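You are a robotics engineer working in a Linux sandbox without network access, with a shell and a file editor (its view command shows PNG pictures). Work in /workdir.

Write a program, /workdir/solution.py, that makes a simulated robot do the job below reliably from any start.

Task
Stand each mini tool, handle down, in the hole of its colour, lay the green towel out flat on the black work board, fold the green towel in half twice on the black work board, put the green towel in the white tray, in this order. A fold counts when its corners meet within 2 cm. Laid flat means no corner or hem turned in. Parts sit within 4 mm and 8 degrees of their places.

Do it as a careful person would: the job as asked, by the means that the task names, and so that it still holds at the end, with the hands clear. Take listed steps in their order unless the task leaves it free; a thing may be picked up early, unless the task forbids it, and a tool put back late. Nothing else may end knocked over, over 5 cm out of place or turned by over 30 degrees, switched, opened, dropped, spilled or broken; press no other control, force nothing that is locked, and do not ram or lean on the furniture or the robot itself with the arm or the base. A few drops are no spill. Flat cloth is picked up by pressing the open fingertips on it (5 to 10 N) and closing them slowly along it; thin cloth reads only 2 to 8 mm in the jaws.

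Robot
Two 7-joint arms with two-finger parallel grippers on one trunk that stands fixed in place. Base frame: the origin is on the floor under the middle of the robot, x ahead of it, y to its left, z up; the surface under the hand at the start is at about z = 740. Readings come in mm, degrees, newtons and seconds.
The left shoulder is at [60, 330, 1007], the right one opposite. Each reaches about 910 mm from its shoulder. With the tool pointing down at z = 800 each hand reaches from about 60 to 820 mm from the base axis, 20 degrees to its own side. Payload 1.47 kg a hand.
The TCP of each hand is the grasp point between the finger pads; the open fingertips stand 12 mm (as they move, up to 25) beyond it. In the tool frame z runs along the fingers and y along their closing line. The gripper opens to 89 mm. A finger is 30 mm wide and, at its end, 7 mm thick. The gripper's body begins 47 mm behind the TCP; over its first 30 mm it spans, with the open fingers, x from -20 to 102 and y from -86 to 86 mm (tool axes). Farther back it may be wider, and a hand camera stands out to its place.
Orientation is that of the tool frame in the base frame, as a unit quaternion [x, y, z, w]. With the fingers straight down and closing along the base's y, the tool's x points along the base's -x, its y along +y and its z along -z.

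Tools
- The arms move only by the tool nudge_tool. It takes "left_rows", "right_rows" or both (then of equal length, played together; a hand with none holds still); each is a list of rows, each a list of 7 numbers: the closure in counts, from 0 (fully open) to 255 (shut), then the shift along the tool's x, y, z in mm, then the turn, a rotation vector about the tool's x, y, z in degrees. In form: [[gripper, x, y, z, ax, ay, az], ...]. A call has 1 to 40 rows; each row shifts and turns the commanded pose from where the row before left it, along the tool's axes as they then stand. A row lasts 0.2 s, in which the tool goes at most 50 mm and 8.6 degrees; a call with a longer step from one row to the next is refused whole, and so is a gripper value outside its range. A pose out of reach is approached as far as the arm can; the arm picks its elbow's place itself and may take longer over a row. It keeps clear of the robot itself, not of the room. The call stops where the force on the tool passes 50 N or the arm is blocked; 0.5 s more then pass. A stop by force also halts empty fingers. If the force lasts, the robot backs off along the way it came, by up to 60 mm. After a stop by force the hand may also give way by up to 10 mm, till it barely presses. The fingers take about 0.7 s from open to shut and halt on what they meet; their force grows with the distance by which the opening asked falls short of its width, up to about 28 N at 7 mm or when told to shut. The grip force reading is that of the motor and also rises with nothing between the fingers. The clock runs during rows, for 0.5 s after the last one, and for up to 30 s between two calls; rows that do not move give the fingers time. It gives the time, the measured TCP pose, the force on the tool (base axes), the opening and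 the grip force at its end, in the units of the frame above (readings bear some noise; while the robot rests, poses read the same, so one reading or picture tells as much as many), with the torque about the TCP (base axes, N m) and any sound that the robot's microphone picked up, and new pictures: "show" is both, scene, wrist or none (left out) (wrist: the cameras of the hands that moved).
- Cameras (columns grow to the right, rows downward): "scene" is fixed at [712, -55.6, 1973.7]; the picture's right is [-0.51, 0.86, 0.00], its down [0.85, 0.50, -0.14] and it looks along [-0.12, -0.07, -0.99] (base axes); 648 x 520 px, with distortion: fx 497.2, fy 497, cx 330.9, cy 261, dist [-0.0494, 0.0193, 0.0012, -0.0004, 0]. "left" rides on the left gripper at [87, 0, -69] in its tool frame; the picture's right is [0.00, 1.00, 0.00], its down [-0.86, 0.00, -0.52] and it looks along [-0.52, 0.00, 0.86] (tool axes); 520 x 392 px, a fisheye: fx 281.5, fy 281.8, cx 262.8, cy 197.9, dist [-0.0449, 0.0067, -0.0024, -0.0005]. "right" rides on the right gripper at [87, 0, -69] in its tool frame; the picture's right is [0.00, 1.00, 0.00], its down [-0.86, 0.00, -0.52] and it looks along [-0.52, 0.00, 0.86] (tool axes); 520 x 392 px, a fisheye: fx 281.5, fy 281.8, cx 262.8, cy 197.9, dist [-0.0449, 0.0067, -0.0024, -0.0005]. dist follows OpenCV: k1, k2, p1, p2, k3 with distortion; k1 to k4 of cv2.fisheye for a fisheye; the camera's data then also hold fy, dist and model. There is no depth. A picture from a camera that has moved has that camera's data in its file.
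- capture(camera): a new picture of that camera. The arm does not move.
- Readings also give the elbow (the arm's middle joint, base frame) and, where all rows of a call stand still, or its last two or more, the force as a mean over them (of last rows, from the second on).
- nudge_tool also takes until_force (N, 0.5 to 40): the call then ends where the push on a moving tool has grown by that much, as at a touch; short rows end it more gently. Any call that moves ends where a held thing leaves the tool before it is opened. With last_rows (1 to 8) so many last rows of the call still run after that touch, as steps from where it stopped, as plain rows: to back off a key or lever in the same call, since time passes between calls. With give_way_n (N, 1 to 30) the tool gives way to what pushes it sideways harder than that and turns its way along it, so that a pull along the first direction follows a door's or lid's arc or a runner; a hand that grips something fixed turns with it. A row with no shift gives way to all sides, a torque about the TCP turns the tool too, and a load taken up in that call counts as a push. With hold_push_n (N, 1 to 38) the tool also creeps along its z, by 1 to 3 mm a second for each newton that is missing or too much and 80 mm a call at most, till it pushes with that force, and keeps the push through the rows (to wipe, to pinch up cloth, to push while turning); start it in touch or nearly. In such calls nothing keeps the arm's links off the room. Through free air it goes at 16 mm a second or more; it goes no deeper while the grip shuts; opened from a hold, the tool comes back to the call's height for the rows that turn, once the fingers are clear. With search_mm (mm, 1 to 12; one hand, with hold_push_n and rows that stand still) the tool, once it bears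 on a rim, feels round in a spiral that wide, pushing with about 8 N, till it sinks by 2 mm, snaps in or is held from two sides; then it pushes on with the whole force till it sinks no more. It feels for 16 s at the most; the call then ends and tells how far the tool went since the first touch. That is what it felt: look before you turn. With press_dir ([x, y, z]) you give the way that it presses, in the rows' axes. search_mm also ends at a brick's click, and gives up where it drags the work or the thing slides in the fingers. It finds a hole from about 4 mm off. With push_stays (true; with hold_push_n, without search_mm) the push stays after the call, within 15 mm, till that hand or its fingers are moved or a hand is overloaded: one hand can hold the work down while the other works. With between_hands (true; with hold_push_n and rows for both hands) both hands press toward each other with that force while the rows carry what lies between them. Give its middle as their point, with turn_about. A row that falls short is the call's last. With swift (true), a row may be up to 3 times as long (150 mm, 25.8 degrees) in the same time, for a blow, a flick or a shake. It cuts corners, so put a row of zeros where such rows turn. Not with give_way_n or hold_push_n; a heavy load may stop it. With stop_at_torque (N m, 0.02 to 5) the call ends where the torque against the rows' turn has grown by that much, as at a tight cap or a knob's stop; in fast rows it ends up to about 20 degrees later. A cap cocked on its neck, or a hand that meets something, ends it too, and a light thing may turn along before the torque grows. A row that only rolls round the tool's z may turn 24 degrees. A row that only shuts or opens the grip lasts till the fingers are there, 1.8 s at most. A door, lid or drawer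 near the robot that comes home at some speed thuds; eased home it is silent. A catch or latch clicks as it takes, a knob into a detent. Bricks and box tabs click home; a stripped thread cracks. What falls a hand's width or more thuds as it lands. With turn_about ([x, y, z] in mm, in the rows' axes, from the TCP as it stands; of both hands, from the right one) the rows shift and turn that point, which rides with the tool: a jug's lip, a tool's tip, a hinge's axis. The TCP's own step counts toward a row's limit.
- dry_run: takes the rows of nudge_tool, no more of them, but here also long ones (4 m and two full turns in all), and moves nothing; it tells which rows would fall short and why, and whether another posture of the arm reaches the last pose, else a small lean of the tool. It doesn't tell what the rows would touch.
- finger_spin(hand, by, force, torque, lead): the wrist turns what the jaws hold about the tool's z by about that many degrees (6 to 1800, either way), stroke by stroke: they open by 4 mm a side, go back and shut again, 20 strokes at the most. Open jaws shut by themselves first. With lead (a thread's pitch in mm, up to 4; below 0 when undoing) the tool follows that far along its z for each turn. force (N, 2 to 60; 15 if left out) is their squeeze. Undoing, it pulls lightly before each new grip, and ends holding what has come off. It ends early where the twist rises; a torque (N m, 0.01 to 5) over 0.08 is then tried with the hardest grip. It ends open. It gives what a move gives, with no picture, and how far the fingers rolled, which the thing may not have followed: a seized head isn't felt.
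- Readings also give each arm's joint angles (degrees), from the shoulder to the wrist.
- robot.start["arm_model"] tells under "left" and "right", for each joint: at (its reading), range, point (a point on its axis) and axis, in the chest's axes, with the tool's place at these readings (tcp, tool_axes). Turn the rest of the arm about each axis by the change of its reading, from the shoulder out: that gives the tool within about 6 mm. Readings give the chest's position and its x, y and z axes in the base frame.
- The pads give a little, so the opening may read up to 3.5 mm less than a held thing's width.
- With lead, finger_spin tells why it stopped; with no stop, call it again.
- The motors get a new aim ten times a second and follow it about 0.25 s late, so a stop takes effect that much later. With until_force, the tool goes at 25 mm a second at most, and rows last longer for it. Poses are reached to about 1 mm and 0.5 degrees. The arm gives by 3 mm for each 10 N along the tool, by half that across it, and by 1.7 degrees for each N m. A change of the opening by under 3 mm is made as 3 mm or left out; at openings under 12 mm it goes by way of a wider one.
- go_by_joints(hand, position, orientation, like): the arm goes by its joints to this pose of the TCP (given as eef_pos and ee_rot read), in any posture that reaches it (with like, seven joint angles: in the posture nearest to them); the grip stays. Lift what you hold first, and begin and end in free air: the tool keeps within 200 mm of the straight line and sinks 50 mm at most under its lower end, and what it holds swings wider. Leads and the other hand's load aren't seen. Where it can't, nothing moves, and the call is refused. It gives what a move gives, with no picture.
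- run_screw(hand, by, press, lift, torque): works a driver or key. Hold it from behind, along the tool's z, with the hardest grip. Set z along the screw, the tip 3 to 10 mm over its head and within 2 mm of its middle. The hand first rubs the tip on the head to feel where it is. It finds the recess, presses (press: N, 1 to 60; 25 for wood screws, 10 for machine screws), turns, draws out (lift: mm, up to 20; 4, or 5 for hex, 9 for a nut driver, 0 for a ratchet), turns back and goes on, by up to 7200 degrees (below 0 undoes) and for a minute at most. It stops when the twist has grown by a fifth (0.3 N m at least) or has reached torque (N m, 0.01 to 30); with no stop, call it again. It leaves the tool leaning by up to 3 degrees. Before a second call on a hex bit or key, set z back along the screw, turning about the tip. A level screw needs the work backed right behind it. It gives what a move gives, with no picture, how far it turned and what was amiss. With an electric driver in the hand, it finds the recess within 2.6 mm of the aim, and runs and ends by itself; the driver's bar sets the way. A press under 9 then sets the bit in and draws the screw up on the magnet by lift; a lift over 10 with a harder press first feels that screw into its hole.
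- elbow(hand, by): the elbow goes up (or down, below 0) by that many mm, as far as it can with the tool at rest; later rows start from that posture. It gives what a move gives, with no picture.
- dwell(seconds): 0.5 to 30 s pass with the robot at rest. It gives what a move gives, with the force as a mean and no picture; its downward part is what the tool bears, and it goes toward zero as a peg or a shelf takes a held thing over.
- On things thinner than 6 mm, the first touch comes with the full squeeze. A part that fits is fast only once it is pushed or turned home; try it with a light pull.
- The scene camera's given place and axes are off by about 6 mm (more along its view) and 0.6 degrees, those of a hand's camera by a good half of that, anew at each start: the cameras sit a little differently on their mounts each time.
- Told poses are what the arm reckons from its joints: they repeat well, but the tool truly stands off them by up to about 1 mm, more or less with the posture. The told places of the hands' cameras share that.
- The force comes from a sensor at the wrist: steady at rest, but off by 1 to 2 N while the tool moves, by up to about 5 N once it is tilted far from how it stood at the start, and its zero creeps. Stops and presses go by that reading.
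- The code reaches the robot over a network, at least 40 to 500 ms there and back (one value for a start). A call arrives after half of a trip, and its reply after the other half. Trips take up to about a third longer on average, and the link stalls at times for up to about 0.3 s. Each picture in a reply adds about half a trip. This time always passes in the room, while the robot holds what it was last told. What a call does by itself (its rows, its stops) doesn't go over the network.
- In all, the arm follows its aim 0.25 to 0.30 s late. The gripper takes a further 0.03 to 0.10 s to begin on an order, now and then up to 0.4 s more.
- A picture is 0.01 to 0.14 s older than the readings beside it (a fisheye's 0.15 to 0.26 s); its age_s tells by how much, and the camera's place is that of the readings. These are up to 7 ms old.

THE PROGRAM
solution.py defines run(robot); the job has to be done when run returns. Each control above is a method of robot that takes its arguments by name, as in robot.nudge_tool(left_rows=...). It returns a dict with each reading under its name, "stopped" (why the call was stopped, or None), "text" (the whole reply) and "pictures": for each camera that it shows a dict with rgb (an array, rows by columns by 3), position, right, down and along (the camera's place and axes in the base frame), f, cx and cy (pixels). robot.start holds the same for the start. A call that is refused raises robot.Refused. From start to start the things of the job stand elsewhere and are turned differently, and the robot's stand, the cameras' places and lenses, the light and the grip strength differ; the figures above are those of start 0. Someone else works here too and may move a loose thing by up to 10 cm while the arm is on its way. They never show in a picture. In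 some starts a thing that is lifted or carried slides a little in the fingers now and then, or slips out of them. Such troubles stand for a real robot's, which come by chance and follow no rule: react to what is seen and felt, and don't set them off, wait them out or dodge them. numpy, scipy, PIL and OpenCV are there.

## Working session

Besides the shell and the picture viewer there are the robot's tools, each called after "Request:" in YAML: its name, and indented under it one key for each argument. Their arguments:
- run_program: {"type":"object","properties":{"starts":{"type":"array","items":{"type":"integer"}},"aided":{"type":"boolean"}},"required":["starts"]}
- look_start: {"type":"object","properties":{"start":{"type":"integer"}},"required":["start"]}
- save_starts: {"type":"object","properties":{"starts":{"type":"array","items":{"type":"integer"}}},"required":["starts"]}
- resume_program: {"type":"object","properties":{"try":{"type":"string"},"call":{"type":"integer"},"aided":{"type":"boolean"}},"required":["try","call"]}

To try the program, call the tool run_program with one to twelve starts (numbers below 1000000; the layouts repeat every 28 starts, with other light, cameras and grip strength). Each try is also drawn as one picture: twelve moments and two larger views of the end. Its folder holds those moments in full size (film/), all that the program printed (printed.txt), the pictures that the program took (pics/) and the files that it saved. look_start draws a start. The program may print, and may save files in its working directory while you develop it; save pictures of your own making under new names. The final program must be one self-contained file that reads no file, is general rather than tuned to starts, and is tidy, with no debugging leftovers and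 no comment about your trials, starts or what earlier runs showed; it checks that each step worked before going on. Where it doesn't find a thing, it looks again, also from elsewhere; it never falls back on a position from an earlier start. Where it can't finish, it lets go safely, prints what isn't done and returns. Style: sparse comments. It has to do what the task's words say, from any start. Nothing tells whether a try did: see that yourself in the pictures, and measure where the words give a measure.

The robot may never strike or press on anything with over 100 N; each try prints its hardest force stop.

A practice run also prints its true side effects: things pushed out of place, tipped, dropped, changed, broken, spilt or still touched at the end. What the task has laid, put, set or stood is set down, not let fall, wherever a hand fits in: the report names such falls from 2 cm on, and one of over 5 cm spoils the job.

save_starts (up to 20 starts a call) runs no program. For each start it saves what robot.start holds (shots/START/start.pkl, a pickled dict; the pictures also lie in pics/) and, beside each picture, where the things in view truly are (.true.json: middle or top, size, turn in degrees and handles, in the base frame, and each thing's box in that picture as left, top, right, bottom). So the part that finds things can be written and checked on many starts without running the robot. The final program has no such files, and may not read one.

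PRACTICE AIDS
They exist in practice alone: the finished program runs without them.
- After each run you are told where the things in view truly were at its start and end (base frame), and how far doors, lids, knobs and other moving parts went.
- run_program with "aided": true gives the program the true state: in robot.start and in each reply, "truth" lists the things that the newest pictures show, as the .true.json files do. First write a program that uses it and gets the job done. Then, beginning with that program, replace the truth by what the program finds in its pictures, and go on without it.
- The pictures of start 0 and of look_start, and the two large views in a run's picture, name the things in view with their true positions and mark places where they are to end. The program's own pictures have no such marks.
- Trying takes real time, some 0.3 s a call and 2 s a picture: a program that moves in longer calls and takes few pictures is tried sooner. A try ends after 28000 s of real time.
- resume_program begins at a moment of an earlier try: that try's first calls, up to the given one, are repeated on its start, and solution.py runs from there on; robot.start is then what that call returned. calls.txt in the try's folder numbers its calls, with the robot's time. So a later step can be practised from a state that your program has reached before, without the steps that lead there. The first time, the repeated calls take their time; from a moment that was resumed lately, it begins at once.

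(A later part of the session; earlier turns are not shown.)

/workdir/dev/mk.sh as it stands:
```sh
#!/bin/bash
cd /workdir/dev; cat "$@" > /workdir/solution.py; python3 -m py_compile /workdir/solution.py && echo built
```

View /workdir/tmp/s.png

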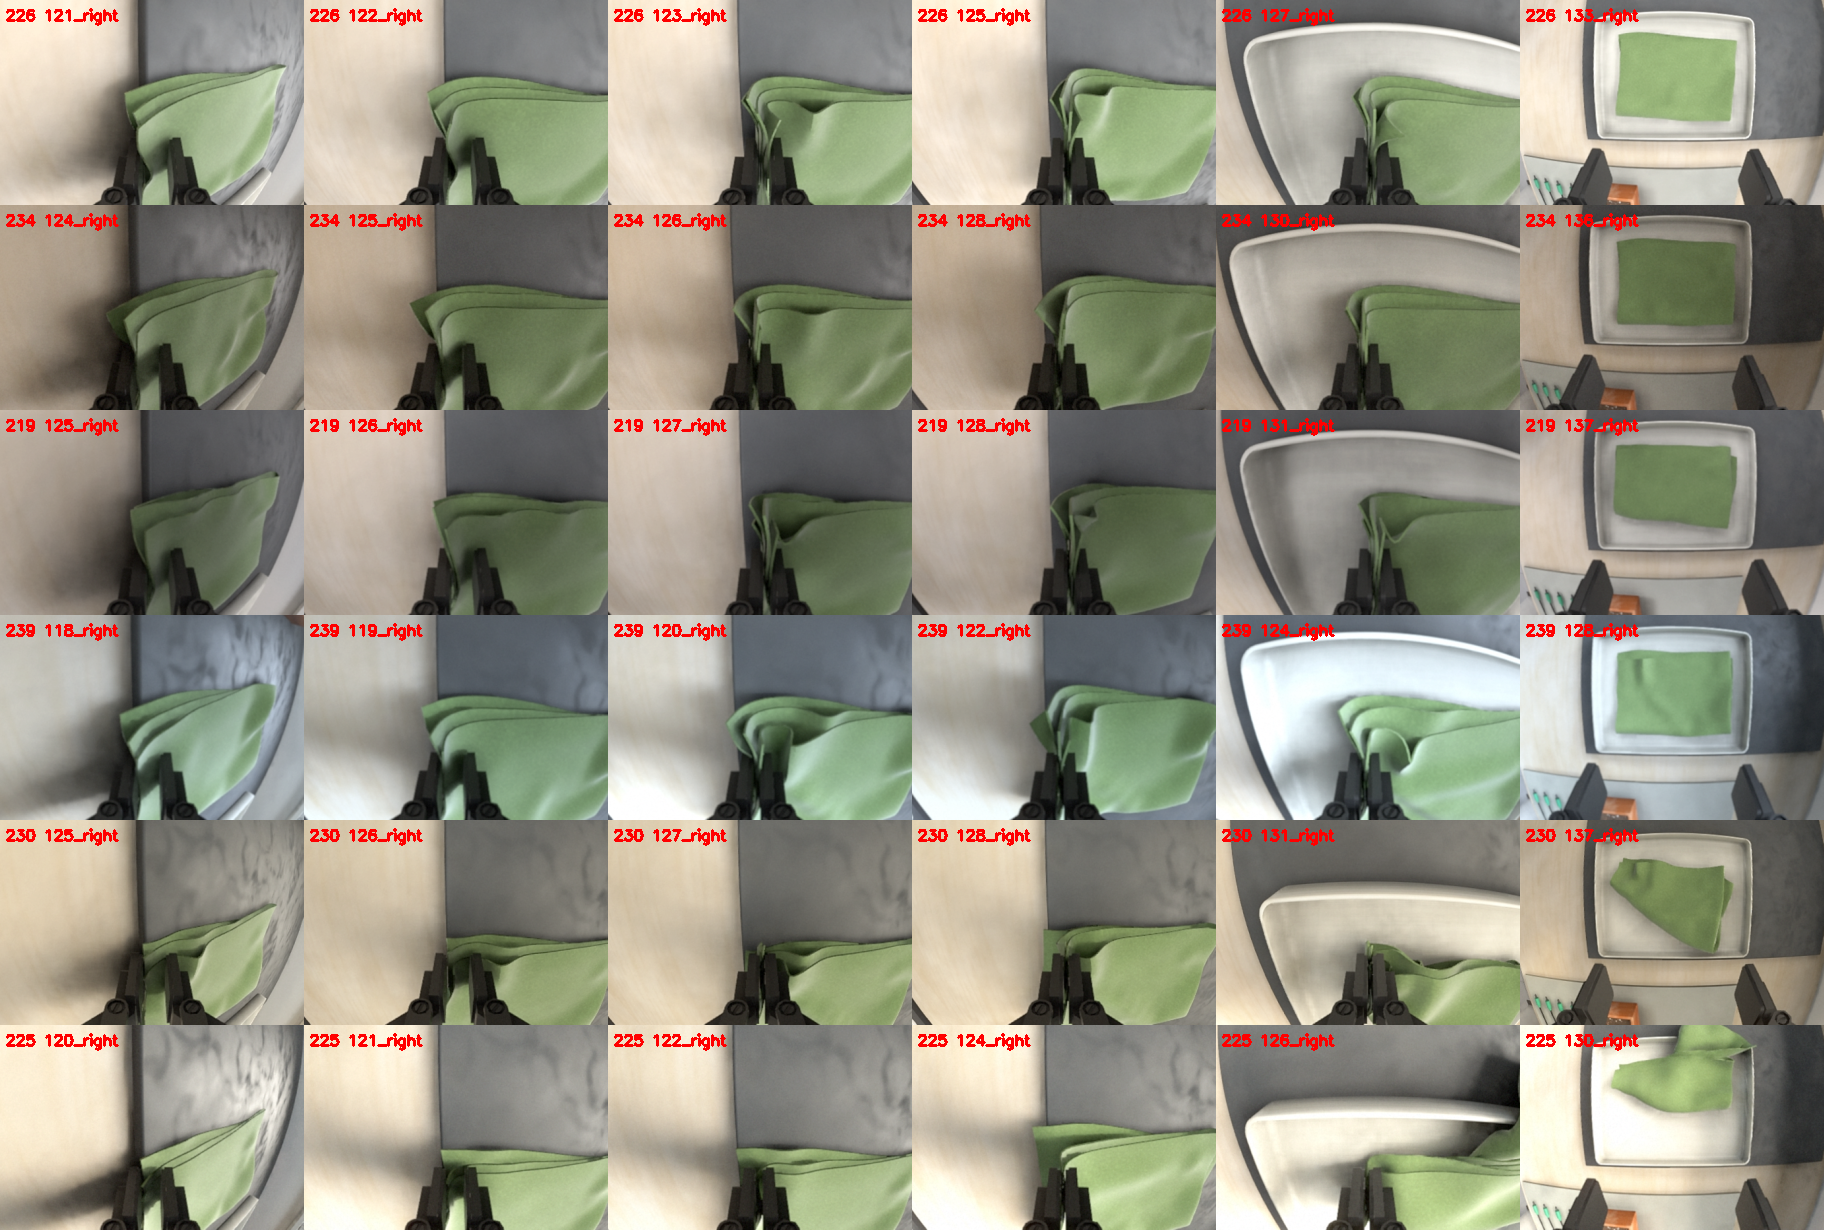

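```bash
cd /workdir/src; wc -l *.py; cat mk.sh; cat core.py
```

```text
   317 core.py
   314 core_v2.py
    47 dbg.py
    22 dbg_tools.py
    21 dbg_towel.py
    14 mkx.py
   171 see_tools.py
   157 see_tools_v2.py
    94 see_towel.py
    82 see_towel_v2.py
   288 tools.py
   202 tools_v2.py
   369 towel.py
   244 towel_old.py
   306 towel_v2.py
   349 towel_v3.py
   116 x1.py
    25 x10.py
    31 x11.py
    28 x12.py
    13 x13.py
    14 x14.py
    14 x15.py
    13 x16.py
    16 x17.py
    15 x2.py
   127 x3.py
    59 x4.py
    16 x5.py
    13 x6.py
    26 x7.py
    19 x8.py
    24 x9.py
   105 xc.py
    11 xr.py
    13 xt.py
  3695 total
cd /workdir/src; python3 mkx.py v.json core.py dbg.py see_tools.py tools.py dbg_tools.py see_towel.py towel.py dbg_towel.py x5.py
import copy
import itertools
import math

import cv2
import numpy as np
from scipy.optimize import least_squares
from scipy.spatial.transform import Rotation

X, Y, Z = np.eye(3)
HANDS = ("left", "right")
FULL_OPEN = 88.7
CAMERA, CAMERA_TILT = np.array([87.0, 0, -69]), 31
UPRIGHT = (0, 10, 0, 90, 0, 80)
CRUISE = 990
ELBOW_BEND = 44  # a straighter elbow can tip over to its other side


class Trouble(Exception):
    pass


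def unit(v):
    v = np.asarray(v, float)
    return v / (np.linalg.norm(v) + 1e-12)


def norm(v):
    return float(np.linalg.norm(v))


def flat(v):
    return np.array([v[0], v[1], 0.0])


def at_height(p, z):
    return np.array([p[0], p[1], float(z)])


def heading(v):
    return math.degrees(math.atan2(v[1], v[0]))


def turn(axis, degrees):
    x, y, z = unit(axis)
    k = np.array([[0, -z, y], [z, 0, -x], [-y, x, 0]])
    t = math.radians(degrees)
    return np.eye(3) + math.sin(t) * k + (1 - math.cos(t)) * k @ k


def rotvec(R):
    return Rotation.from_matrix(R).as_rotvec()


def frame(camera_side, fingers=-Z):
    """Tool orientation with the fingers along `fingers` and the camera toward `camera_side`."""
    z = unit(fingers)
    x = unit(camera_side - z * (camera_side @ z))
    return np.column_stack([x, np.cross(z, x), z])


def finger_reach(width):
    return float(np.interp(width, [0, 12, 26, 37, 54, 72.5, 88.8], [24.8, 25.3, 25.2, 24.3, 22.3, 18.6, 12.3]))


def between(a, b, step, degrees):
    return max(1, math.ceil(norm(b[0] - a[0]) / step), math.ceil(math.degrees(norm(rotvec(a[1].T @ b[1]))) / degrees))


def blend(a, b, n):
    w = rotvec(a[1].T @ b[1])
    return [(a[0] + (b[0] - a[0]) * k / n, a[1] @ Rotation.from_rotvec(w * k / n).as_matrix()) for k in range(1, n + 1)]


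class Camera:
    def __init__(self, picture, opening=None):
        self.opening = opening
        self.rgb = np.ascontiguousarray(picture["rgb"], dtype=np.uint8)
        self.pos = np.array(picture["position"], float)
        axes = np.array([picture["right"], picture["down"], picture["along"]], float).T
        self.R = Rotation.from_matrix(axes).as_matrix()
        self.f = np.array([picture["f"], picture.get("fy", picture["f"])], float)
        self.c = np.array([picture["cx"], picture["cy"]], float)
        self.k = np.array(picture.get("dist", np.zeros(5)), float)
        self.fisheye = picture.get("model") == "fisheye"

    def corrected(self, error):
        """This camera shifted (mm) and turned (degrees) along its own axes."""
        other = copy.copy(self)
        other.pos = self.pos + self.R @ error[:3]
        other.R = self.R @ Rotation.from_rotvec(error[3:], degrees=True).as_matrix()
        return other

    def project(self, points):
        points = np.asarray(points, float)
        q = (points.reshape(-1, 3) - self.pos) @ self.R
        k = self.k
        if self.fisheye:
            r = np.hypot(q[:, 0], q[:, 1]) + 1e-9
            t = np.minimum(np.arctan2(r, q[:, 2]), 1.5)
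            t2 = t * t
            uv = q[:, :2] * (t * (1 + t2 * (k[0] + t2 * (k[1] + t2 * (k[2] + t2 * k[3])))) / r)[:, None]
        else:
            x, y = np.clip(q[:, :2] / np.maximum(q[:, 2:], 1), -2, 2).T
            r = x * x + y * y
            g = 1 + r * (k[0] + r * (k[1] + r * k[4]))
            uv = np.column_stack([x * g + 2 * k[2] * x * y + k[3] * (r + 2 * x * x),
                                  y * g + k[2] * (r + 2 * y * y) + 2 * k[3] * x * y])
        return (uv * self.f + self.c).reshape(points.shape[:-1] + (2,))

    def rays(self, pixels):
        K = np.array([[self.f[0], 0, self.c[0]], [0, self.f[1], self.c[1]], [0, 0, 1]])
        undo = cv2.fisheye.undistortPoints if self.fisheye else cv2.undistortPoints
        xy = undo(np.asarray(pixels, float).reshape(-1, 1, 2), K, self.k).reshape(-1, 2)
        d = np.column_stack([xy, np.ones(len(xy))]) @ self.R.T
        return d / np.linalg.norm(d, axis=1, keepdims=True)

    def on_level(self, pixels, z):
        d = self.rays(pixels)
        return self.pos + d * ((z - self.pos[2]) / np.minimum(d[:, 2], -1e-3))[:, None]

    def sees(self, points):
        """Whether the points fall in the picture and clear of the camera's own gripper."""
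        uv = self.project(points)
        inside = ((uv > 2) & (uv < np.array(self.rgb.shape[1::-1]) - 3)).all(-1)
        if self.opening is None:
            return inside
        across, down = np.moveaxis((uv - self.c) / self.f, -1, 0)
        gap = (abs(across) < self.opening / 290 - 0.03) & (down < 0.5)
        tips = 0.14 + np.clip(1.3 * abs(abs(across) - 0.45) - 0.05, 0, 0.25) if self.opening > 80 else 0.08
        return inside & (np.hypot(across, down) < 0.97) & (gap | (down < tips))

    def sample(self, points, image=None):
        uv = self.project(points).astype(np.float32)
        return cv2.remap(self.rgb if image is None else image, uv[..., 0], uv[..., 1], cv2.INTER_LINEAR)


class Grid:
    """Points of a level patch: rows run along `u`, columns to its left."""

    def __init__(self, centre, half_u, half_v, step, u=X):
        self.u, self.v, self.step = unit(flat(u)), unit(np.cross(Z, u)), step
        self.origin = np.asarray(centre, float) - self.u * half_u - self.v * half_v
        rows, cols = np.mgrid[:int(2 * half_u / step) + 1, :int(2 * half_v / step) + 1]
        self.points = self.point(np.stack([cols, rows], -1))

    def point(self, cell):
        cell = np.asarray(cell, float) * self.step
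        return self.origin + cell[..., 1:] * self.u + cell[..., :1] * self.v


class Arm:
    def __init__(self, start, hand):
        m = start["arm_model"][hand]
        chest, axes = np.array(start["chest position"], float), np.array(start["chest axes"], float)
        self.home, self.limits = np.array(m["at"], float), np.array(m["range"], float) + [5, -5]
        self.limits[3, 0] = ELBOW_BEND
        self.points = np.array(m["point"]) @ axes + chest
        self.axes = np.array([unit(a) for a in np.array(m["axis"]) @ axes])
        self.tcp = np.array(m["tcp"]) @ axes + chest
        self.R = Rotation.from_matrix((np.array(m["tool_axes"]) @ axes).T).as_matrix()
        self.shoulder = self.points[0]

    def forward(self, q):
        R, t = np.eye(3), np.zeros(3)
        points, axes = np.zeros((7, 3)), np.zeros((7, 3))
        for i in range(7):
            points[i], axes[i] = R @ self.points[i] + t, R @ self.axes[i]
            S = turn(axes[i], q[i] - self.home[i])
            R, t = S @ R, S @ (t - points[i]) + points[i]
        return R @ self.tcp + t, R @ self.R, points, axes

    def solve(self, q, p, R, rounds=12):
        q = np.array(q, float)
        for _ in range(rounds):
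            p0, R0, points, axes = self.forward(q)
            error = np.r_[p - p0, 200 * rotvec(R @ R0.T)]
            if norm(error) < 0.5:
                break
            J = np.r_[np.cross(axes, p0 - points).T, 200 * axes.T]
            for _ in range(3):
                d = np.degrees(J.T @ np.linalg.solve(J @ J.T + 100 * np.eye(6), error))
                stuck = ((q + d < self.limits[:, 0]) & (d < 0)) | ((q + d > self.limits[:, 1]) & (d > 0))
                if not stuck.any():
                    break
                J[:, stuck] = 0
            q = np.clip(q + d * min(1, 15 / (abs(d).max() + 1e-9)), self.limits[:, 0], self.limits[:, 1])
        return q, norm(error)

    def follow(self, q, poses):
        """Joint angles along straight moves through `poses`, and the largest miss."""
        trace, miss, last = [np.array(q, float)], 0.0, self.forward(q)[:2]
        for pose in poses:
            for p, R in blend(last, pose, between(last, pose, 40, 10)):
                q, error = self.solve(trace[-1], p, R)
                trace.append(q)
                miss = max(miss, error)
            last = pose
        return np.array(trace), miss


class Robot:
    def __init__(self, robot):
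        self.api, self.state, self.pictures = robot, robot.start, {}
        self.arms = {h: Arm(robot.start, h) for h in HANDS}
        self.asked = {h: self.width(h) for h in HANDS}
        self.mount_error = {name: np.zeros(6) for name in (*HANDS, "scene")}
        self.note(robot.start)

    def note(self, reply):
        if "left_eef_pos" in reply:
            self.state = reply
        for name, picture in (reply.get("pictures") or {}).items():
            cam = Camera(picture, self.width(name) if name in HANDS else None)
            self.pictures[name] = cam.corrected(self.mount_error[name])
        return reply

    def pose(self, h):
        return np.array(self.state[h + "_eef_pos"], float), Rotation.from_quat(self.state[h + "_ee_rot"]).as_matrix()

    def joints(self, h):
        return np.array(self.state[h + "_joint angles"], float)

    def width(self, h):
        return float(self.state[h + "_gripper_width"])

    def force(self, h):
        return np.array(self.state[h + "_contact_force"], float)

    def look(self, camera):
        self.note(self.api.capture(camera=camera))
        return self.pictures[camera]

    @staticmethod
    def row(width, shift=(0, 0, 0), spin=(0, 0, 0)):
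        return [float(np.clip(255 * (1 - width / FULL_OPEN), 0, 255)), *map(float, shift), *map(float, spin)]

    def play(self, rows, show="none", **options):
        return self.note(self.api.nudge_tool(**{h + "_rows": r for h, r in rows.items()}, show=show, **options))

    def go(self, goals, step=45, degrees=8, width=None, look=False, **options):
        """Straight moves through each hand's poses; returns why it stopped early, or None."""
        self.asked.update(width or {})
        last = {h: self.pose(h) for h in goals}
        path = {h: [] for h in goals}
        for poses in zip(*goals.values()):
            n = max(between(last[h], pose, step, degrees) for h, pose in zip(goals, poses))
            for h, pose in zip(goals, poses):
                path[h] += blend(last[h], pose, n)
                last[h] = pose
        if look:
            path = {h: poses + poses[-1:] * 3 for h, poses in path.items()}
        total = len(next(iter(path.values())))
        for first in range(0, total, 40):
            rows = {}
            for h in goals:
                poses = [self.pose(h)] + path[h][first:first + 40]
                rows[h] = [self.row(self.asked[h], R.T @ (q - p), np.degrees(rotvec(R.T @ S)))
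                           for (p, R), (q, S) in zip(poses, poses[1:])]
            reply = self.play(rows, "wrist" if look and first + 40 >= total else "none", **options)
            if reply["stopped"]:
                return reply["stopped"]
            if any(norm(self.pose(h)[0] - path[h][:first + 40][-1][0]) > 12 for h in goals):
                return "fell short"
        return None

    def move(self, goals, **options):
        why = self.go(goals, **options)
        if why:
            raise Trouble("a move ended early: " + why)

    def shift(self, shifts, n=1, width=None, rest=0, show="none", **options):
        """Shifts from the commanded pose in `n` rows, easing the grip to `width` on the way."""
        rows = {}
        for h, shift in shifts.items():
            begin, end = self.asked[h], self.asked[h] if width is None else width
            step = self.pose(h)[1].T @ shift / n
            rows[h] = [self.row(begin + (end - begin) * (k + 1) / n, step) for k in range(n)] + [self.row(end)] * rest
            self.asked[h] = end
        return self.play(rows, show, **options)

    def posture(self, h, pose, seed=UPRIGHT):
        """Joint angles near `seed` that reach the pose, or None."""
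        arm, found = self.arms[h], []
        for roll in (-120, 0, 120):
            trace, miss = arm.follow([*seed, roll], [pose])
            if miss < 1:
                found.append(trace[-1])
        return min(found, key=lambda q: abs(q[2] - seed[2]) + abs(q[4] - seed[4]) + abs(q[6]), default=None)

    def fly(self, h, pose, seed=UPRIGHT, width=None, look=True):
        """Goes to a pose high above the work, by the joints if a straight move would end in a poor posture."""
        q = self.posture(h, pose, seed)
        if q is None:
            raise Trouble("a pose is out of reach")
        trace, miss = self.arms[h].follow(self.joints(h), [pose])
        if miss > 1 or abs(trace[-1] - q).max() > 35:
            p, R = self.pose(h)
            if p[2] < CRUISE:
                self.go({h: [(at_height(p, CRUISE), R)]})
            try:
                self.note(self.api.go_by_joints(hand=h, position=[float(c) for c in pose[0]], like=[float(a) for a in q],
                                                orientation=Rotation.from_matrix(pose[1]).as_quat().tolist()))
            except self.api.Refused:
                print("No way by the joints; going straight.")
        self.move({h: [pose]}, width=width and {h: width}, look=look)
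        return self.pictures.get(h)

    def viewpoint(self, h, target, height, side, above_centre=15):
        """A pose that shows `target` from as nearly overhead as the arm allows, the camera toward `side`."""
        back = unit(flat(self.arms[h].shoulder - target))
        for distance in range(0, 500, 30):
            eye = target + Z * height + back * distance
            R = frame(side, target - eye) @ turn(Y, CAMERA_TILT - above_centre)
            if self.posture(h, (eye - R @ CAMERA - back * 15, R)) is not None:
                return eye - R @ CAMERA, R
        raise Trouble("a place is out of sight")
```

```bash
cd /workdir/src; cat towel.py; cat x5.py
```

```text
PINCH_OPENING = 50
SIDES = {"left": 1, "right": -1}


def tip_pose(tip, R, opening=10):
    """The pose that puts the fingers' lowest edge at `tip`."""
    lower = R[:, 0] * 15 * np.sign(R[2, 0]) * (abs(R[2, 0]) > 0.05)
    lower = lower + R[:, 1] * (opening / 2 + 3) * np.sign(R[2, 1]) * (abs(R[2, 1]) > 0.05) * Z
    return tip - R[:, 2] * finger_reach(opening) + lower, R


def pin_pose(pin, side, tilt, opening):
    """The pose that puts the far finger's inner edge on `pin`, the near finger lower by `tilt`."""
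    R = frame(side, turn(-Y, tilt) @ -Z)
    return pin - R[:, 2] * finger_reach(opening) - R[:, 1] * np.sign(R[0, 1]) * opening / 2, R


class Towel:
    """Lays the towel out, folds it twice and puts it in the tray."""

    def __init__(self, bot, tools):
        self.bot, self.tools = bot, tools
        self.seen = self.board_edge = self.tray = self.lane = None
        self.doubted = np.zeros(3)

    @property
    def block(self):
        return self.tools.block

    def mark(self, tag):
        pass

    def look(self, around=None, height=430, z=BOARD + 2):
        if around is None:
            around = self.block.centre - Y * 235 if self.seen is None else self.seen.centre
        for offset in (0 * X, 0 * X, -Y * 150, Y * 120, -X * 150, X * 120):
            target = at_height(around + offset, BOARD)
            cam = self.bot.fly("right", self.bot.viewpoint("right", target, height, Y, 13), width=FULL_OPEN)
            seen = find_towel(cam, target, z=z, board_edge=self.board_edge)
            if seen and seen.whole:
                self.seen = seen
                return seen
            around, height = seen.centre - offset if seen else around, min(height + 50, 470)
        raise Trouble("the towel is not in sight")

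    def find_tray(self):
        around = self.seen.centre - Y * 300 if self.tray is None else self.tray[0]
        for offset in (0 * X, 0 * X, -Y * 120, Y * 120, -X * 120):
            target = at_height(around + offset, TRAY_RIM)
            cam = self.bot.fly("right", self.bot.viewpoint("right", target, 380, Y), width=FULL_OPEN)
            tray = find_tray(cam, target)
            if tray and norm(tray[0] - target) < 70:
                self.tray = tray
                return
            around = tray[0] - offset if tray else around
        raise Trouble("the tray is not in sight")

    def leaning(self, h, tips, R, toward, most=45):
        """`R` with the fingers tipped `toward` just enough to reach all `tips`, or None."""
        for lean in range(0, most + 1, 3):
            S = turn(np.cross(-Z, toward), lean) @ R
            if all(self.bot.posture(h, tip_pose(tip, S)) is not None for tip in tips):
                return S
        return None

    def bring(self, poses, opening):
        """Brings the hands, one after the other, over the given poses, and checks that the towel is still there."""
        bot = self.bot
        for h in sorted(poses, reverse=True):
            p, R = poses[h]
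            high = at_height(p, CRUISE) - Y * 90 * (h == "right" and len(poses) > 1)
            while bot.posture(h, (high, R)) is None:
                high = high + unit(flat(bot.arms[h].shoulder - high)) * 20
            bot.fly(h, (high, R), look=False)
        bot.move({h: [(p + Z * 120, R)] for h, (p, R) in poses.items()}, width=dict.fromkeys(poses, opening), look=True)
        self.mark('shown %s' % [self.seen.mismatch(bot.pictures[h]) for h in poses])
        if norm(self.seen.centre - self.doubted) > 5 and min(self.seen.mismatch(bot.pictures[h]) for h in poses) > 0.2:
            self.doubted = self.seen.centre
            raise Trouble("the towel may have been moved")

    def touch(self, poses, opening, push):
        bot = self.bot
        bot.move({h: [(p + Z * 35, R), (p + Z * 2, R)] for h, (p, R) in poses.items()}, width=dict.fromkeys(poses, opening))
        bot.shift(dict.fromkeys(poses, 0 * Z), 5, hold_push_n=push)

    def drag(self, poses, shifts):
        """Presses on the towel and draws it along."""
        self.touch(poses, 8, 4)
        n = math.ceil(max(norm(shift) for shift in shifts.values()) / 10)
        self.bot.shift({h: flat(shift) for h, shift in shifts.items()}, n, rest=1, hold_push_n=4)
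        self.bot.shift(dict.fromkeys(poses, Z * 90), 3)

    def free(self):
        """Draws the towel out from under the block while the left hand lifts that a little. False if it lay free."""
        near, far = self.look().corners[1:3]
        u = unit(far - near)
        v = np.cross(Z, u)
        hem = min(np.linspace(near, far, 80) + v * TOWEL[1], key=self.block.clearance)
        depth = -self.block.clearance(hem)
        self.mark('depth %.1f' % depth)
        if depth < -1:
            return False
        tip = (near + far) / 2 + v * 35
        tip = tip + u * np.clip((hem - tip) @ u, -120, 120)
        R = self.leaning("right", [tip + Z * 120], frame(Y), X)
        if R is None:
            raise Trouble("the towel is out of reach")
        poses = {"right": tip_pose(tip, R)}
        self.bring(poses, 8)
        self.tools.lift_block()
        try:
            self.drag(poses, {"right": -v * (depth + 18)})
        finally:
            self.tools.lower_block()
        return True

    def slide(self, centre, u):
        """Presses on the leading part of the flat towel and slides it to a new place."""
        now = self.seen
        Rz = turn(Z, heading(u) - heading(now.u))
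        poses, shifts = {}, {}
        for h in HANDS:
            side = now.v * SIDES[h] * 125
            ahead = (centre + Rz @ side - now.centre - side) @ now.u > 0
            for x in range({"left": 90, "right": 120}[h] if ahead else -110, -170, -15):
                tip = now.centre + now.u * x + side
                while self.block.clearance(tip) < 62:
                    tip = tip - now.v * 4
                goal = centre + Rz @ (tip - now.centre)
                R = self.leaning(h, [tip + Z * 120, goal + Z * 80], frame(-SIDES[h] * Y), X, most=33)
                if R is not None:
                    poses[h], shifts[h] = tip_pose(tip, R), goal - tip
                    break
        if not poses:
            raise Trouble("the towel is out of reach")
        self.bring(poses, 8)
        self.drag(poses, shifts)
        self.clear_left()
        self.look(centre)

    def clear_left(self):
        p, R = self.bot.pose("left")
        if p[1] < self.block.centre[1]:
            away = (np.array([400, self.block.centre[1] + 40, CRUISE]), frame(-Y))
            self.bot.go({"left": [(at_height(p + unit(flat(away[0] - p)) * 20, max(p[2], 935)), R), away]})
            if norm(self.bot.pose("left")[0] - away[0]) > 40:
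                park(self.bot, "left")

    def pinch_spots(self):
        corners = self.seen.corners
        left, right = corners[[0, 3]].mean(0) + self.seen.u * V['b1'], corners[[1, 2]].mean(0)
        return {"left": left - self.seen.v * V['pl'], "right": right + self.seen.v * V['pr']}

    def is_flat(self):
        seen = self.seen
        return (abs(seen.lengths - TOWEL[0]).max() < 22 and abs(seen.widths - TOWEL[1]).max() < 18
                and seen.area > 0.94 * TOWEL.prod())

    def lay_out(self):
        self.look()
        self.board_edge = find_board_edge(self.bot.pictures["right"], self.seen.centre[1])
        if self.board_edge is None:
            raise Trouble("the work board is not in sight")
        self.find_tray()
        self.lane = min(self.block.holes[:, 1].min() - 217, self.tray[0][1] + 330)
        for _ in range(4):
            points = self.seen.points[::5]
            if points[:, 0].min() > self.board_edge + 3 and min(map(self.block.clearance, points)) > 14 and self.is_flat():
                return
            self.slide(np.array([self.board_edge + TOWEL[0] / 2 + 16, self.lane, BOARD + 2]), X)
        raise Trouble("the towel doesn't lie flat on the board")

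    def within_reach(self):
        def reached(spot, v):
            return self.block.clearance(spot) > 60 and self.bot.posture("left", tip_pose(spot + Z * 60, frame(-v))) is not None

        for _ in range(3):
            if reached(self.pinch_spots()["left"], self.seen.v):
                return
            x = self.seen.centre[0]
            while not reached(np.array([x + 12, self.lane + 124, BOARD]), Y) and x > 480:
                x -= 8
            self.slide(np.array([x, self.lane, BOARD + 2]), X)
        raise Trouble("the towel is out of reach")

    def pinch(self, spots):
        """Pinches up the top layer and lifts it a little."""
        bot = self.bot
        poses = {h: tip_pose(tip, R, PINCH_OPENING) for h, (tip, R) in spots.items()}
        self.bring(poses, PINCH_OPENING)
        self.touch(poses, PINCH_OPENING, 7)
        self.mark('touch')
        bot.shift(dict.fromkeys(spots, X * 0.1), 8, width=0, rest=3, hold_push_n=7)
        bot.shift(dict.fromkeys(spots, Z * 22), 2, rest=1)
        self.mark('up')
        if min(bot.width(h) for h in spots) < 1:
            raise Trouble("the pinch is empty")

    def first_fold(self):
        """Lifts the towel by its middle line, sweeps the hanging halves until they trail, and lays them down."""
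        bot = self.bot
        self.within_reach()
        spots = {h: (tip, frame(-SIDES[h] * self.seen.v)) for h, tip in self.pinch_spots().items()}
        self.pinch(spots)
        bot.move({h: [tip_pose(tip + Z * 205 - X * 70, R)] for h, (tip, R) in spots.items()}, step=20)
        span, paths = norm(spots["left"][0] - spots["right"][0]), {}
        for h in HANDS:
            end, R = np.array([self.board_edge + 210, self.lane - 5 + SIDES[h] * span / 2, BOARD + 1]), frame(-SIDES[h] * Y)
            S = self.leaning(h, [end + X * 22 + Z * 90], R, X)
            paths[h] = [tip_pose(end - X * back + Z * up, S if back < 200 else R)
                        for back, up in ((290, 198), (160, 156), (77, 84), (12, 22), (0, 7))]
        bot.move({h: path[:1] + path[:1] * 3 for h, path in paths.items()}, step=22)
        bot.move({h: path[1:] + path[-1:] * 3 for h, path in paths.items()}, step=18)
        self.mark('laid')
        bot.shift(dict.fromkeys(HANDS, X * 8), 2, width=32)
        bot.move({h: [(bot.pose(h)[0] + shift, bot.pose(h)[1]) for shift in ([22, 0, 10], [14, 0, 60])] for h in HANDS}, step=18)
        for kind, back, way in V['iron']:
            tips = {h: np.array([self.board_edge + 231 - back, self.lane - 5 + SIDES[h] * span / 2, BOARD + 10]) for h in HANDS}
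            poses = {h: tip_pose(tip, self.leaning(h, [tip + X * way + Z * 40], frame(-SIDES[h] * Y), X)) for h, tip in tips.items()}
            bot.move({h: [(p + Z * 45, R)] for h, (p, R) in poses.items()}, width=dict.fromkeys(HANDS, 8), look=True)
            log('IRON before', gaps().split('fold2')[0])
            if kind == 'press':
                self.drag(poses, dict.fromkeys(HANDS, X * way))
            else:
                bot.move({h: [(p - Z * 5, R), (p - Z * 6 + X * way, R), (p + X * way + Z * 60, R)] for h, (p, R) in poses.items()}, step=6)
        self.clear_left()
        self.look(np.array([self.board_edge + 125, self.lane, BOARD]), 330)

    def twist(self, spot, moves):
        """Presses the right hand's open fingers on the folded towel, then shifts and turns it."""
        bot, rows = self.bot, []
        R = frame(X if sum(spin for _, spin in moves) > 30 else Y)
        pose = tip_pose(at_height(spot, BOARD + 3), R, FULL_OPEN)
        bot.move({"right": [(pose[0] + Z * 90, R)]}, width={"right": FULL_OPEN})
        self.touch({"right": pose}, FULL_OPEN, 5)
        for shift, spin in moves:
            n = max(2, math.ceil(norm(flat(shift)) / 10), math.ceil(abs(spin) / 6))
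            for _ in range(n):
                rows.append(bot.row(FULL_OPEN, R.T @ flat(shift) / n, (0, 0, -spin / n)))
                R = turn(Z, spin / n) @ R
        for first in range(0, len(rows), 39):
            bot.play({"right": rows[first:first + 39] + [bot.row(FULL_OPEN)]}, hold_push_n=5)
        bot.shift({"right": Z * 90}, 3)

    def overhang(self, spin, insets, y, over):
        """Turns the towel lengthwise by `spin` and slides its near side `over` the board's edge, its left side to `y`.
        Returns the points of that side which lie `insets` from its left end."""
        seen = self.seen
        width, depth = (seen.widths.mean(), seen.lengths.mean())[::-1 if spin else 1]
        goal = np.array([self.board_edge + depth / 2 - over, y - width / 2, BOARD])
        if spin:
            pivot = np.array([self.board_edge + math.hypot(depth, width) / 2, self.lane, BOARD])
            self.twist(seen.centre, [(pivot - seen.centre, 0), (0 * Z, spin - heading(seen.u)), (goal - pivot, 0)])
        elif norm(flat(goal - seen.centre)) > 15:
            self.twist(seen.centre, [(goal - seen.centre, -heading(seen.u))])
        for _ in range(5):
            seen = self.look(goal, 300)
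            edge = find_board_edge(self.bot.pictures["right"], seen.centre[1]) or self.board_edge
            spots = [seen.edge(seen.corners[0] - seen.v * inset + seen.u * 50, -seen.u) for inset in insets]
            excess = np.array([edge - over - spot[0] for spot in spots])
            self.mark('overhang %s edge %.1f' % (over - excess, edge))
            if abs(excess).max() < 2.5:
                self.board_edge = edge
                return spots
            spin = -heading(np.cross(spots[0] - spots[-1], Z) if len(spots) > 1 else seen.u)
            shift = X * (excess.mean() + np.clip(excess.mean(), -2, 2))
            self.twist(np.mean(spots, axis=0) + X * 80, [(shift, spin)])
        raise Trouble("the towel doesn't stay at the board's edge")

    def edge_pinch(self, spots, side, depth, layers):
        """Grips all layers at the overhang: one finger pins them, the other takes their edges from below the board's top."""
        bot, height = self.bot, BOARD + 1.2 * layers
        pins = {h: at_height(spot + X * depth, height) for h, spot in spots.items()}
        wide, narrow = depth + 11, max(pin[0] for pin in pins.values()) - self.board_edge + 3.5

        def tilt(opening):
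            return math.degrees(math.asin((height - BOARD + 7.2) / (opening + 7)))

        poses = {h: pin_pose(pin, side, tilt(wide), wide) for h, pin in pins.items()}
        self.bring(poses, wide)
        self.touch(poses, wide, 7)
        stages = ([(tilt(w), w) for w in np.linspace(wide, narrow, 8)], [(t, narrow) for t in np.linspace(tilt(narrow), 2, 7)],
                  [(2, w) for w in np.linspace(narrow, 0, 7)])
        for stage in stages:
            rows = {}
            for h, pin in pins.items():
                poses = [pin_pose(pin, side, *step) for step in stage]
                rows[h] = [bot.row(w, R.T @ (q - p), np.degrees(rotvec(R.T @ S)))
                           for (p, R), (q, S), (_, w) in zip(poses, poses[1:], stage[1:])] + [bot.row(stage[-1][1])] * 2
                bot.asked[h] = stage[-1][1]
            bot.play(rows, 'wrist' if layers == 4 and V['shots'] else 'none', hold_push_n=7)
        self.mark('shut')
        bot.shift(dict.fromkeys(pins, Z * 30), 3, rest=3, show="wrist")
        self.mark('up')
        if min(bot.width(h) for h in pins) < 1:
            raise Trouble("the pinch is empty")

    def far_hem(self, near, half):
        """The points of the lying far hem that the hands belong on, from their pictures."""
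        far = {}
        for h, point in near.items():
            seen = find_towel(self.bot.pictures[h], point - X * 15, half)
            if not seen:
                raise Trouble("the towel's far end is not in sight")
            corner = seen.points[np.argmax(seen.points @ (X + Y * SIDES[h]))]
            far[h] = at_height(seen.edge(corner - Y * SIDES[h] * self.insets[h] - X * 30, X), BOARD)
        self.mark('far %s' % list(far.values()))
        return far

    def second_fold(self):
        """Takes the near hem's two layers in both hands and lays them on the far hem."""
        bot, R = self.bot, frame(-Y)
        lead, other = HANDS[::V['sg']]
        self.insets = {lead: V['inl'], other: V['inr']}
        insets = (self.insets["left"], min(self.seen.lengths.mean(), self.seen.widths.mean()) - self.insets["right"])
        spots = dict(zip(HANDS, self.overhang(-90 * V['sg'], insets, self.block.holes[:, 1].min() - V['gap'], V['over'])))
        self.edge_pinch(spots, -Y, V['f'], 2)
        tips = {h: at_height(bot.pose(h)[0] - Y * SIDES[h], BOARD) for h in HANDS}
        bot.move({h: [tip_pose(tip + Z * 110, R), tip_pose(tip + Z * V['H'] - X * 15, R)] for h, tip in tips.items()},
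                 step=16, look=True)
        far = {h: tip + X * 185 for h, tip in tips.items()}
        for half, path in V['paths']:
            far = self.far_hem(far, half)
            v = unit(far["left"] - far["right"])
            u, R = np.cross(v, Z), frame(-v)
            ends = {lead: far[lead] + v * V['dy'] + u * V['dx']}
            ends[other] = ends[lead] + v * SIDES[other] * norm(tips["left"] - tips["right"])
            leans = {h: self.leaning(h, [end + u * 11 + Z * 50], R, X) for h, end in ends.items()}
            bot.move({h: [tip_pose(end - u * back + Z * up, R if up > 60 else leans[h]) for back, up in path]
                      for h, end in ends.items()}, step=V['step'], look=True)
        self.mark('laid')
        bot.shift(dict.fromkeys(HANDS, u * V['adv']), 4, width=V['rel'], rest=2)
        bot.shift(dict.fromkeys(HANDS, Z * 70 - u * 8), 6)
        self.clear_left()
        self.look((ends["left"] + ends["right"]) / 2 - u * 75, 300, BOARD + 4)

    def into_tray(self):
        bot = self.bot
        self.find_tray()
        mode = V['mode']
        spin = {'A': 0, 'D': -90, 'H': 90}[mode] * V['sg']
        width, depth = (self.seen.widths.mean(), self.seen.lengths.mean())[::-1 if spin else 1]
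        inset = V['in3'] if V['sg'] > 0 else width - V['in3']
        spot = self.overhang(spin, [inset], np.clip(-100, self.lane + 40, self.lane + 92), V['over3'])[0]
        self.mark('ready ' + gaps().split('fold2')[1])
        side = Y * V['sg']
        self.edge_pinch({"right": spot}, side, V['f3'], 4)
        u = np.cross(Z, self.tray[1]) if mode == 'A' else self.tray[1]
        rim = TRAY_HALF[1 if mode == 'A' else 0] - 3
        v, hang = np.cross(Z, u), depth - V['f3'] + 10
        end = at_height(self.tray[0], TRAY_FLOOR) - u * (depth / 2 - V['f3']) + v * (width / 2 - inset)
        R = frame(v * side[1])
        tip = at_height(bot.pose("right")[0], BOARD)
        d = (at_height(self.tray[0], TRAY_FLOOR) - end) @ u + rim
        if V['drape']:
            path = [(d + 50, hang + 45), (d + 50, hang + 8), (d - 20, hang + 5), (d - 0.6 * hang, 0.82 * hang), (0.22 * hang, 0.42 * hang), (0.06 * hang, 0.12 * hang + 6), (0, 6)]
        else:
            path = [(hang + 10, hang + 45)] + [(a * hang, b * hang + 6) for a, b in ((1.04, 1), (0.75, 0.84), (0.35, 0.45), (0.08, 0.1), (0, 0))]
        S = self.leaning("right", [end + u * path[0][0] + Z * path[0][1]], R, X)
        poses = [tip_pose(end + u * a + Z * b, S if b > 0.6 * hang else R) for a, b in path]
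        bot.move({"right": [tip_pose(tip + Z * 100 + X * 30, frame(side)), tip_pose(tip + Z * (hang + 45) + X * (hang - 10), frame(side)), poses[0]]}, step=20, look=True)
        self.mark('over')
        bot.move({"right": poses[1:]}, step=14, look=True)
        self.mark('laid ' + gaps().split('fold2')[1])
        bot.shift({"right": -u * 18}, 4, width=36, rest=2)
        bot.shift({"right": Z * 90 + u * 5}, 6)
        self.look(self.tray[0], 330, TRAY_FLOOR + 5)

V = dict(iron=[], sg=1, shots=1, mode='H', drape=0, b1=-1, pl=25, pr=15, over=13, inl=18, inr=30, gap=62, over3=18, f=34, H=185, adv=22, rel=40, in3=50, f3=29, tools=0, tray=1, dx=0, dy=0, step=7,
         paths=[(100, [(152, 160), (133, 135), (113, 115)]), (60, [(93, 95), (79, 50), (50, 22), (22, 9), (14, 9)])])
def run(robot):
    V.update(VARIANTS[START]); log(VARIANTS[START])
    bot = Robot(robot); tools = Tools(bot); T = Towel(bot, tools)
    attempt(tools.survey, 3)
    for _ in range(3):
        if not T.free(): break
        attempt(tools.survey, 3)
    park(bot, 'right')
    try:
        V['tools'] and tools.run()
    except Trouble:
        import traceback; log(traceback.format_exc()[-500:]); park(bot, 'left')
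    T.lay_out(); T.first_fold(); T.second_fold(); V['tray'] and T.into_tray()
```

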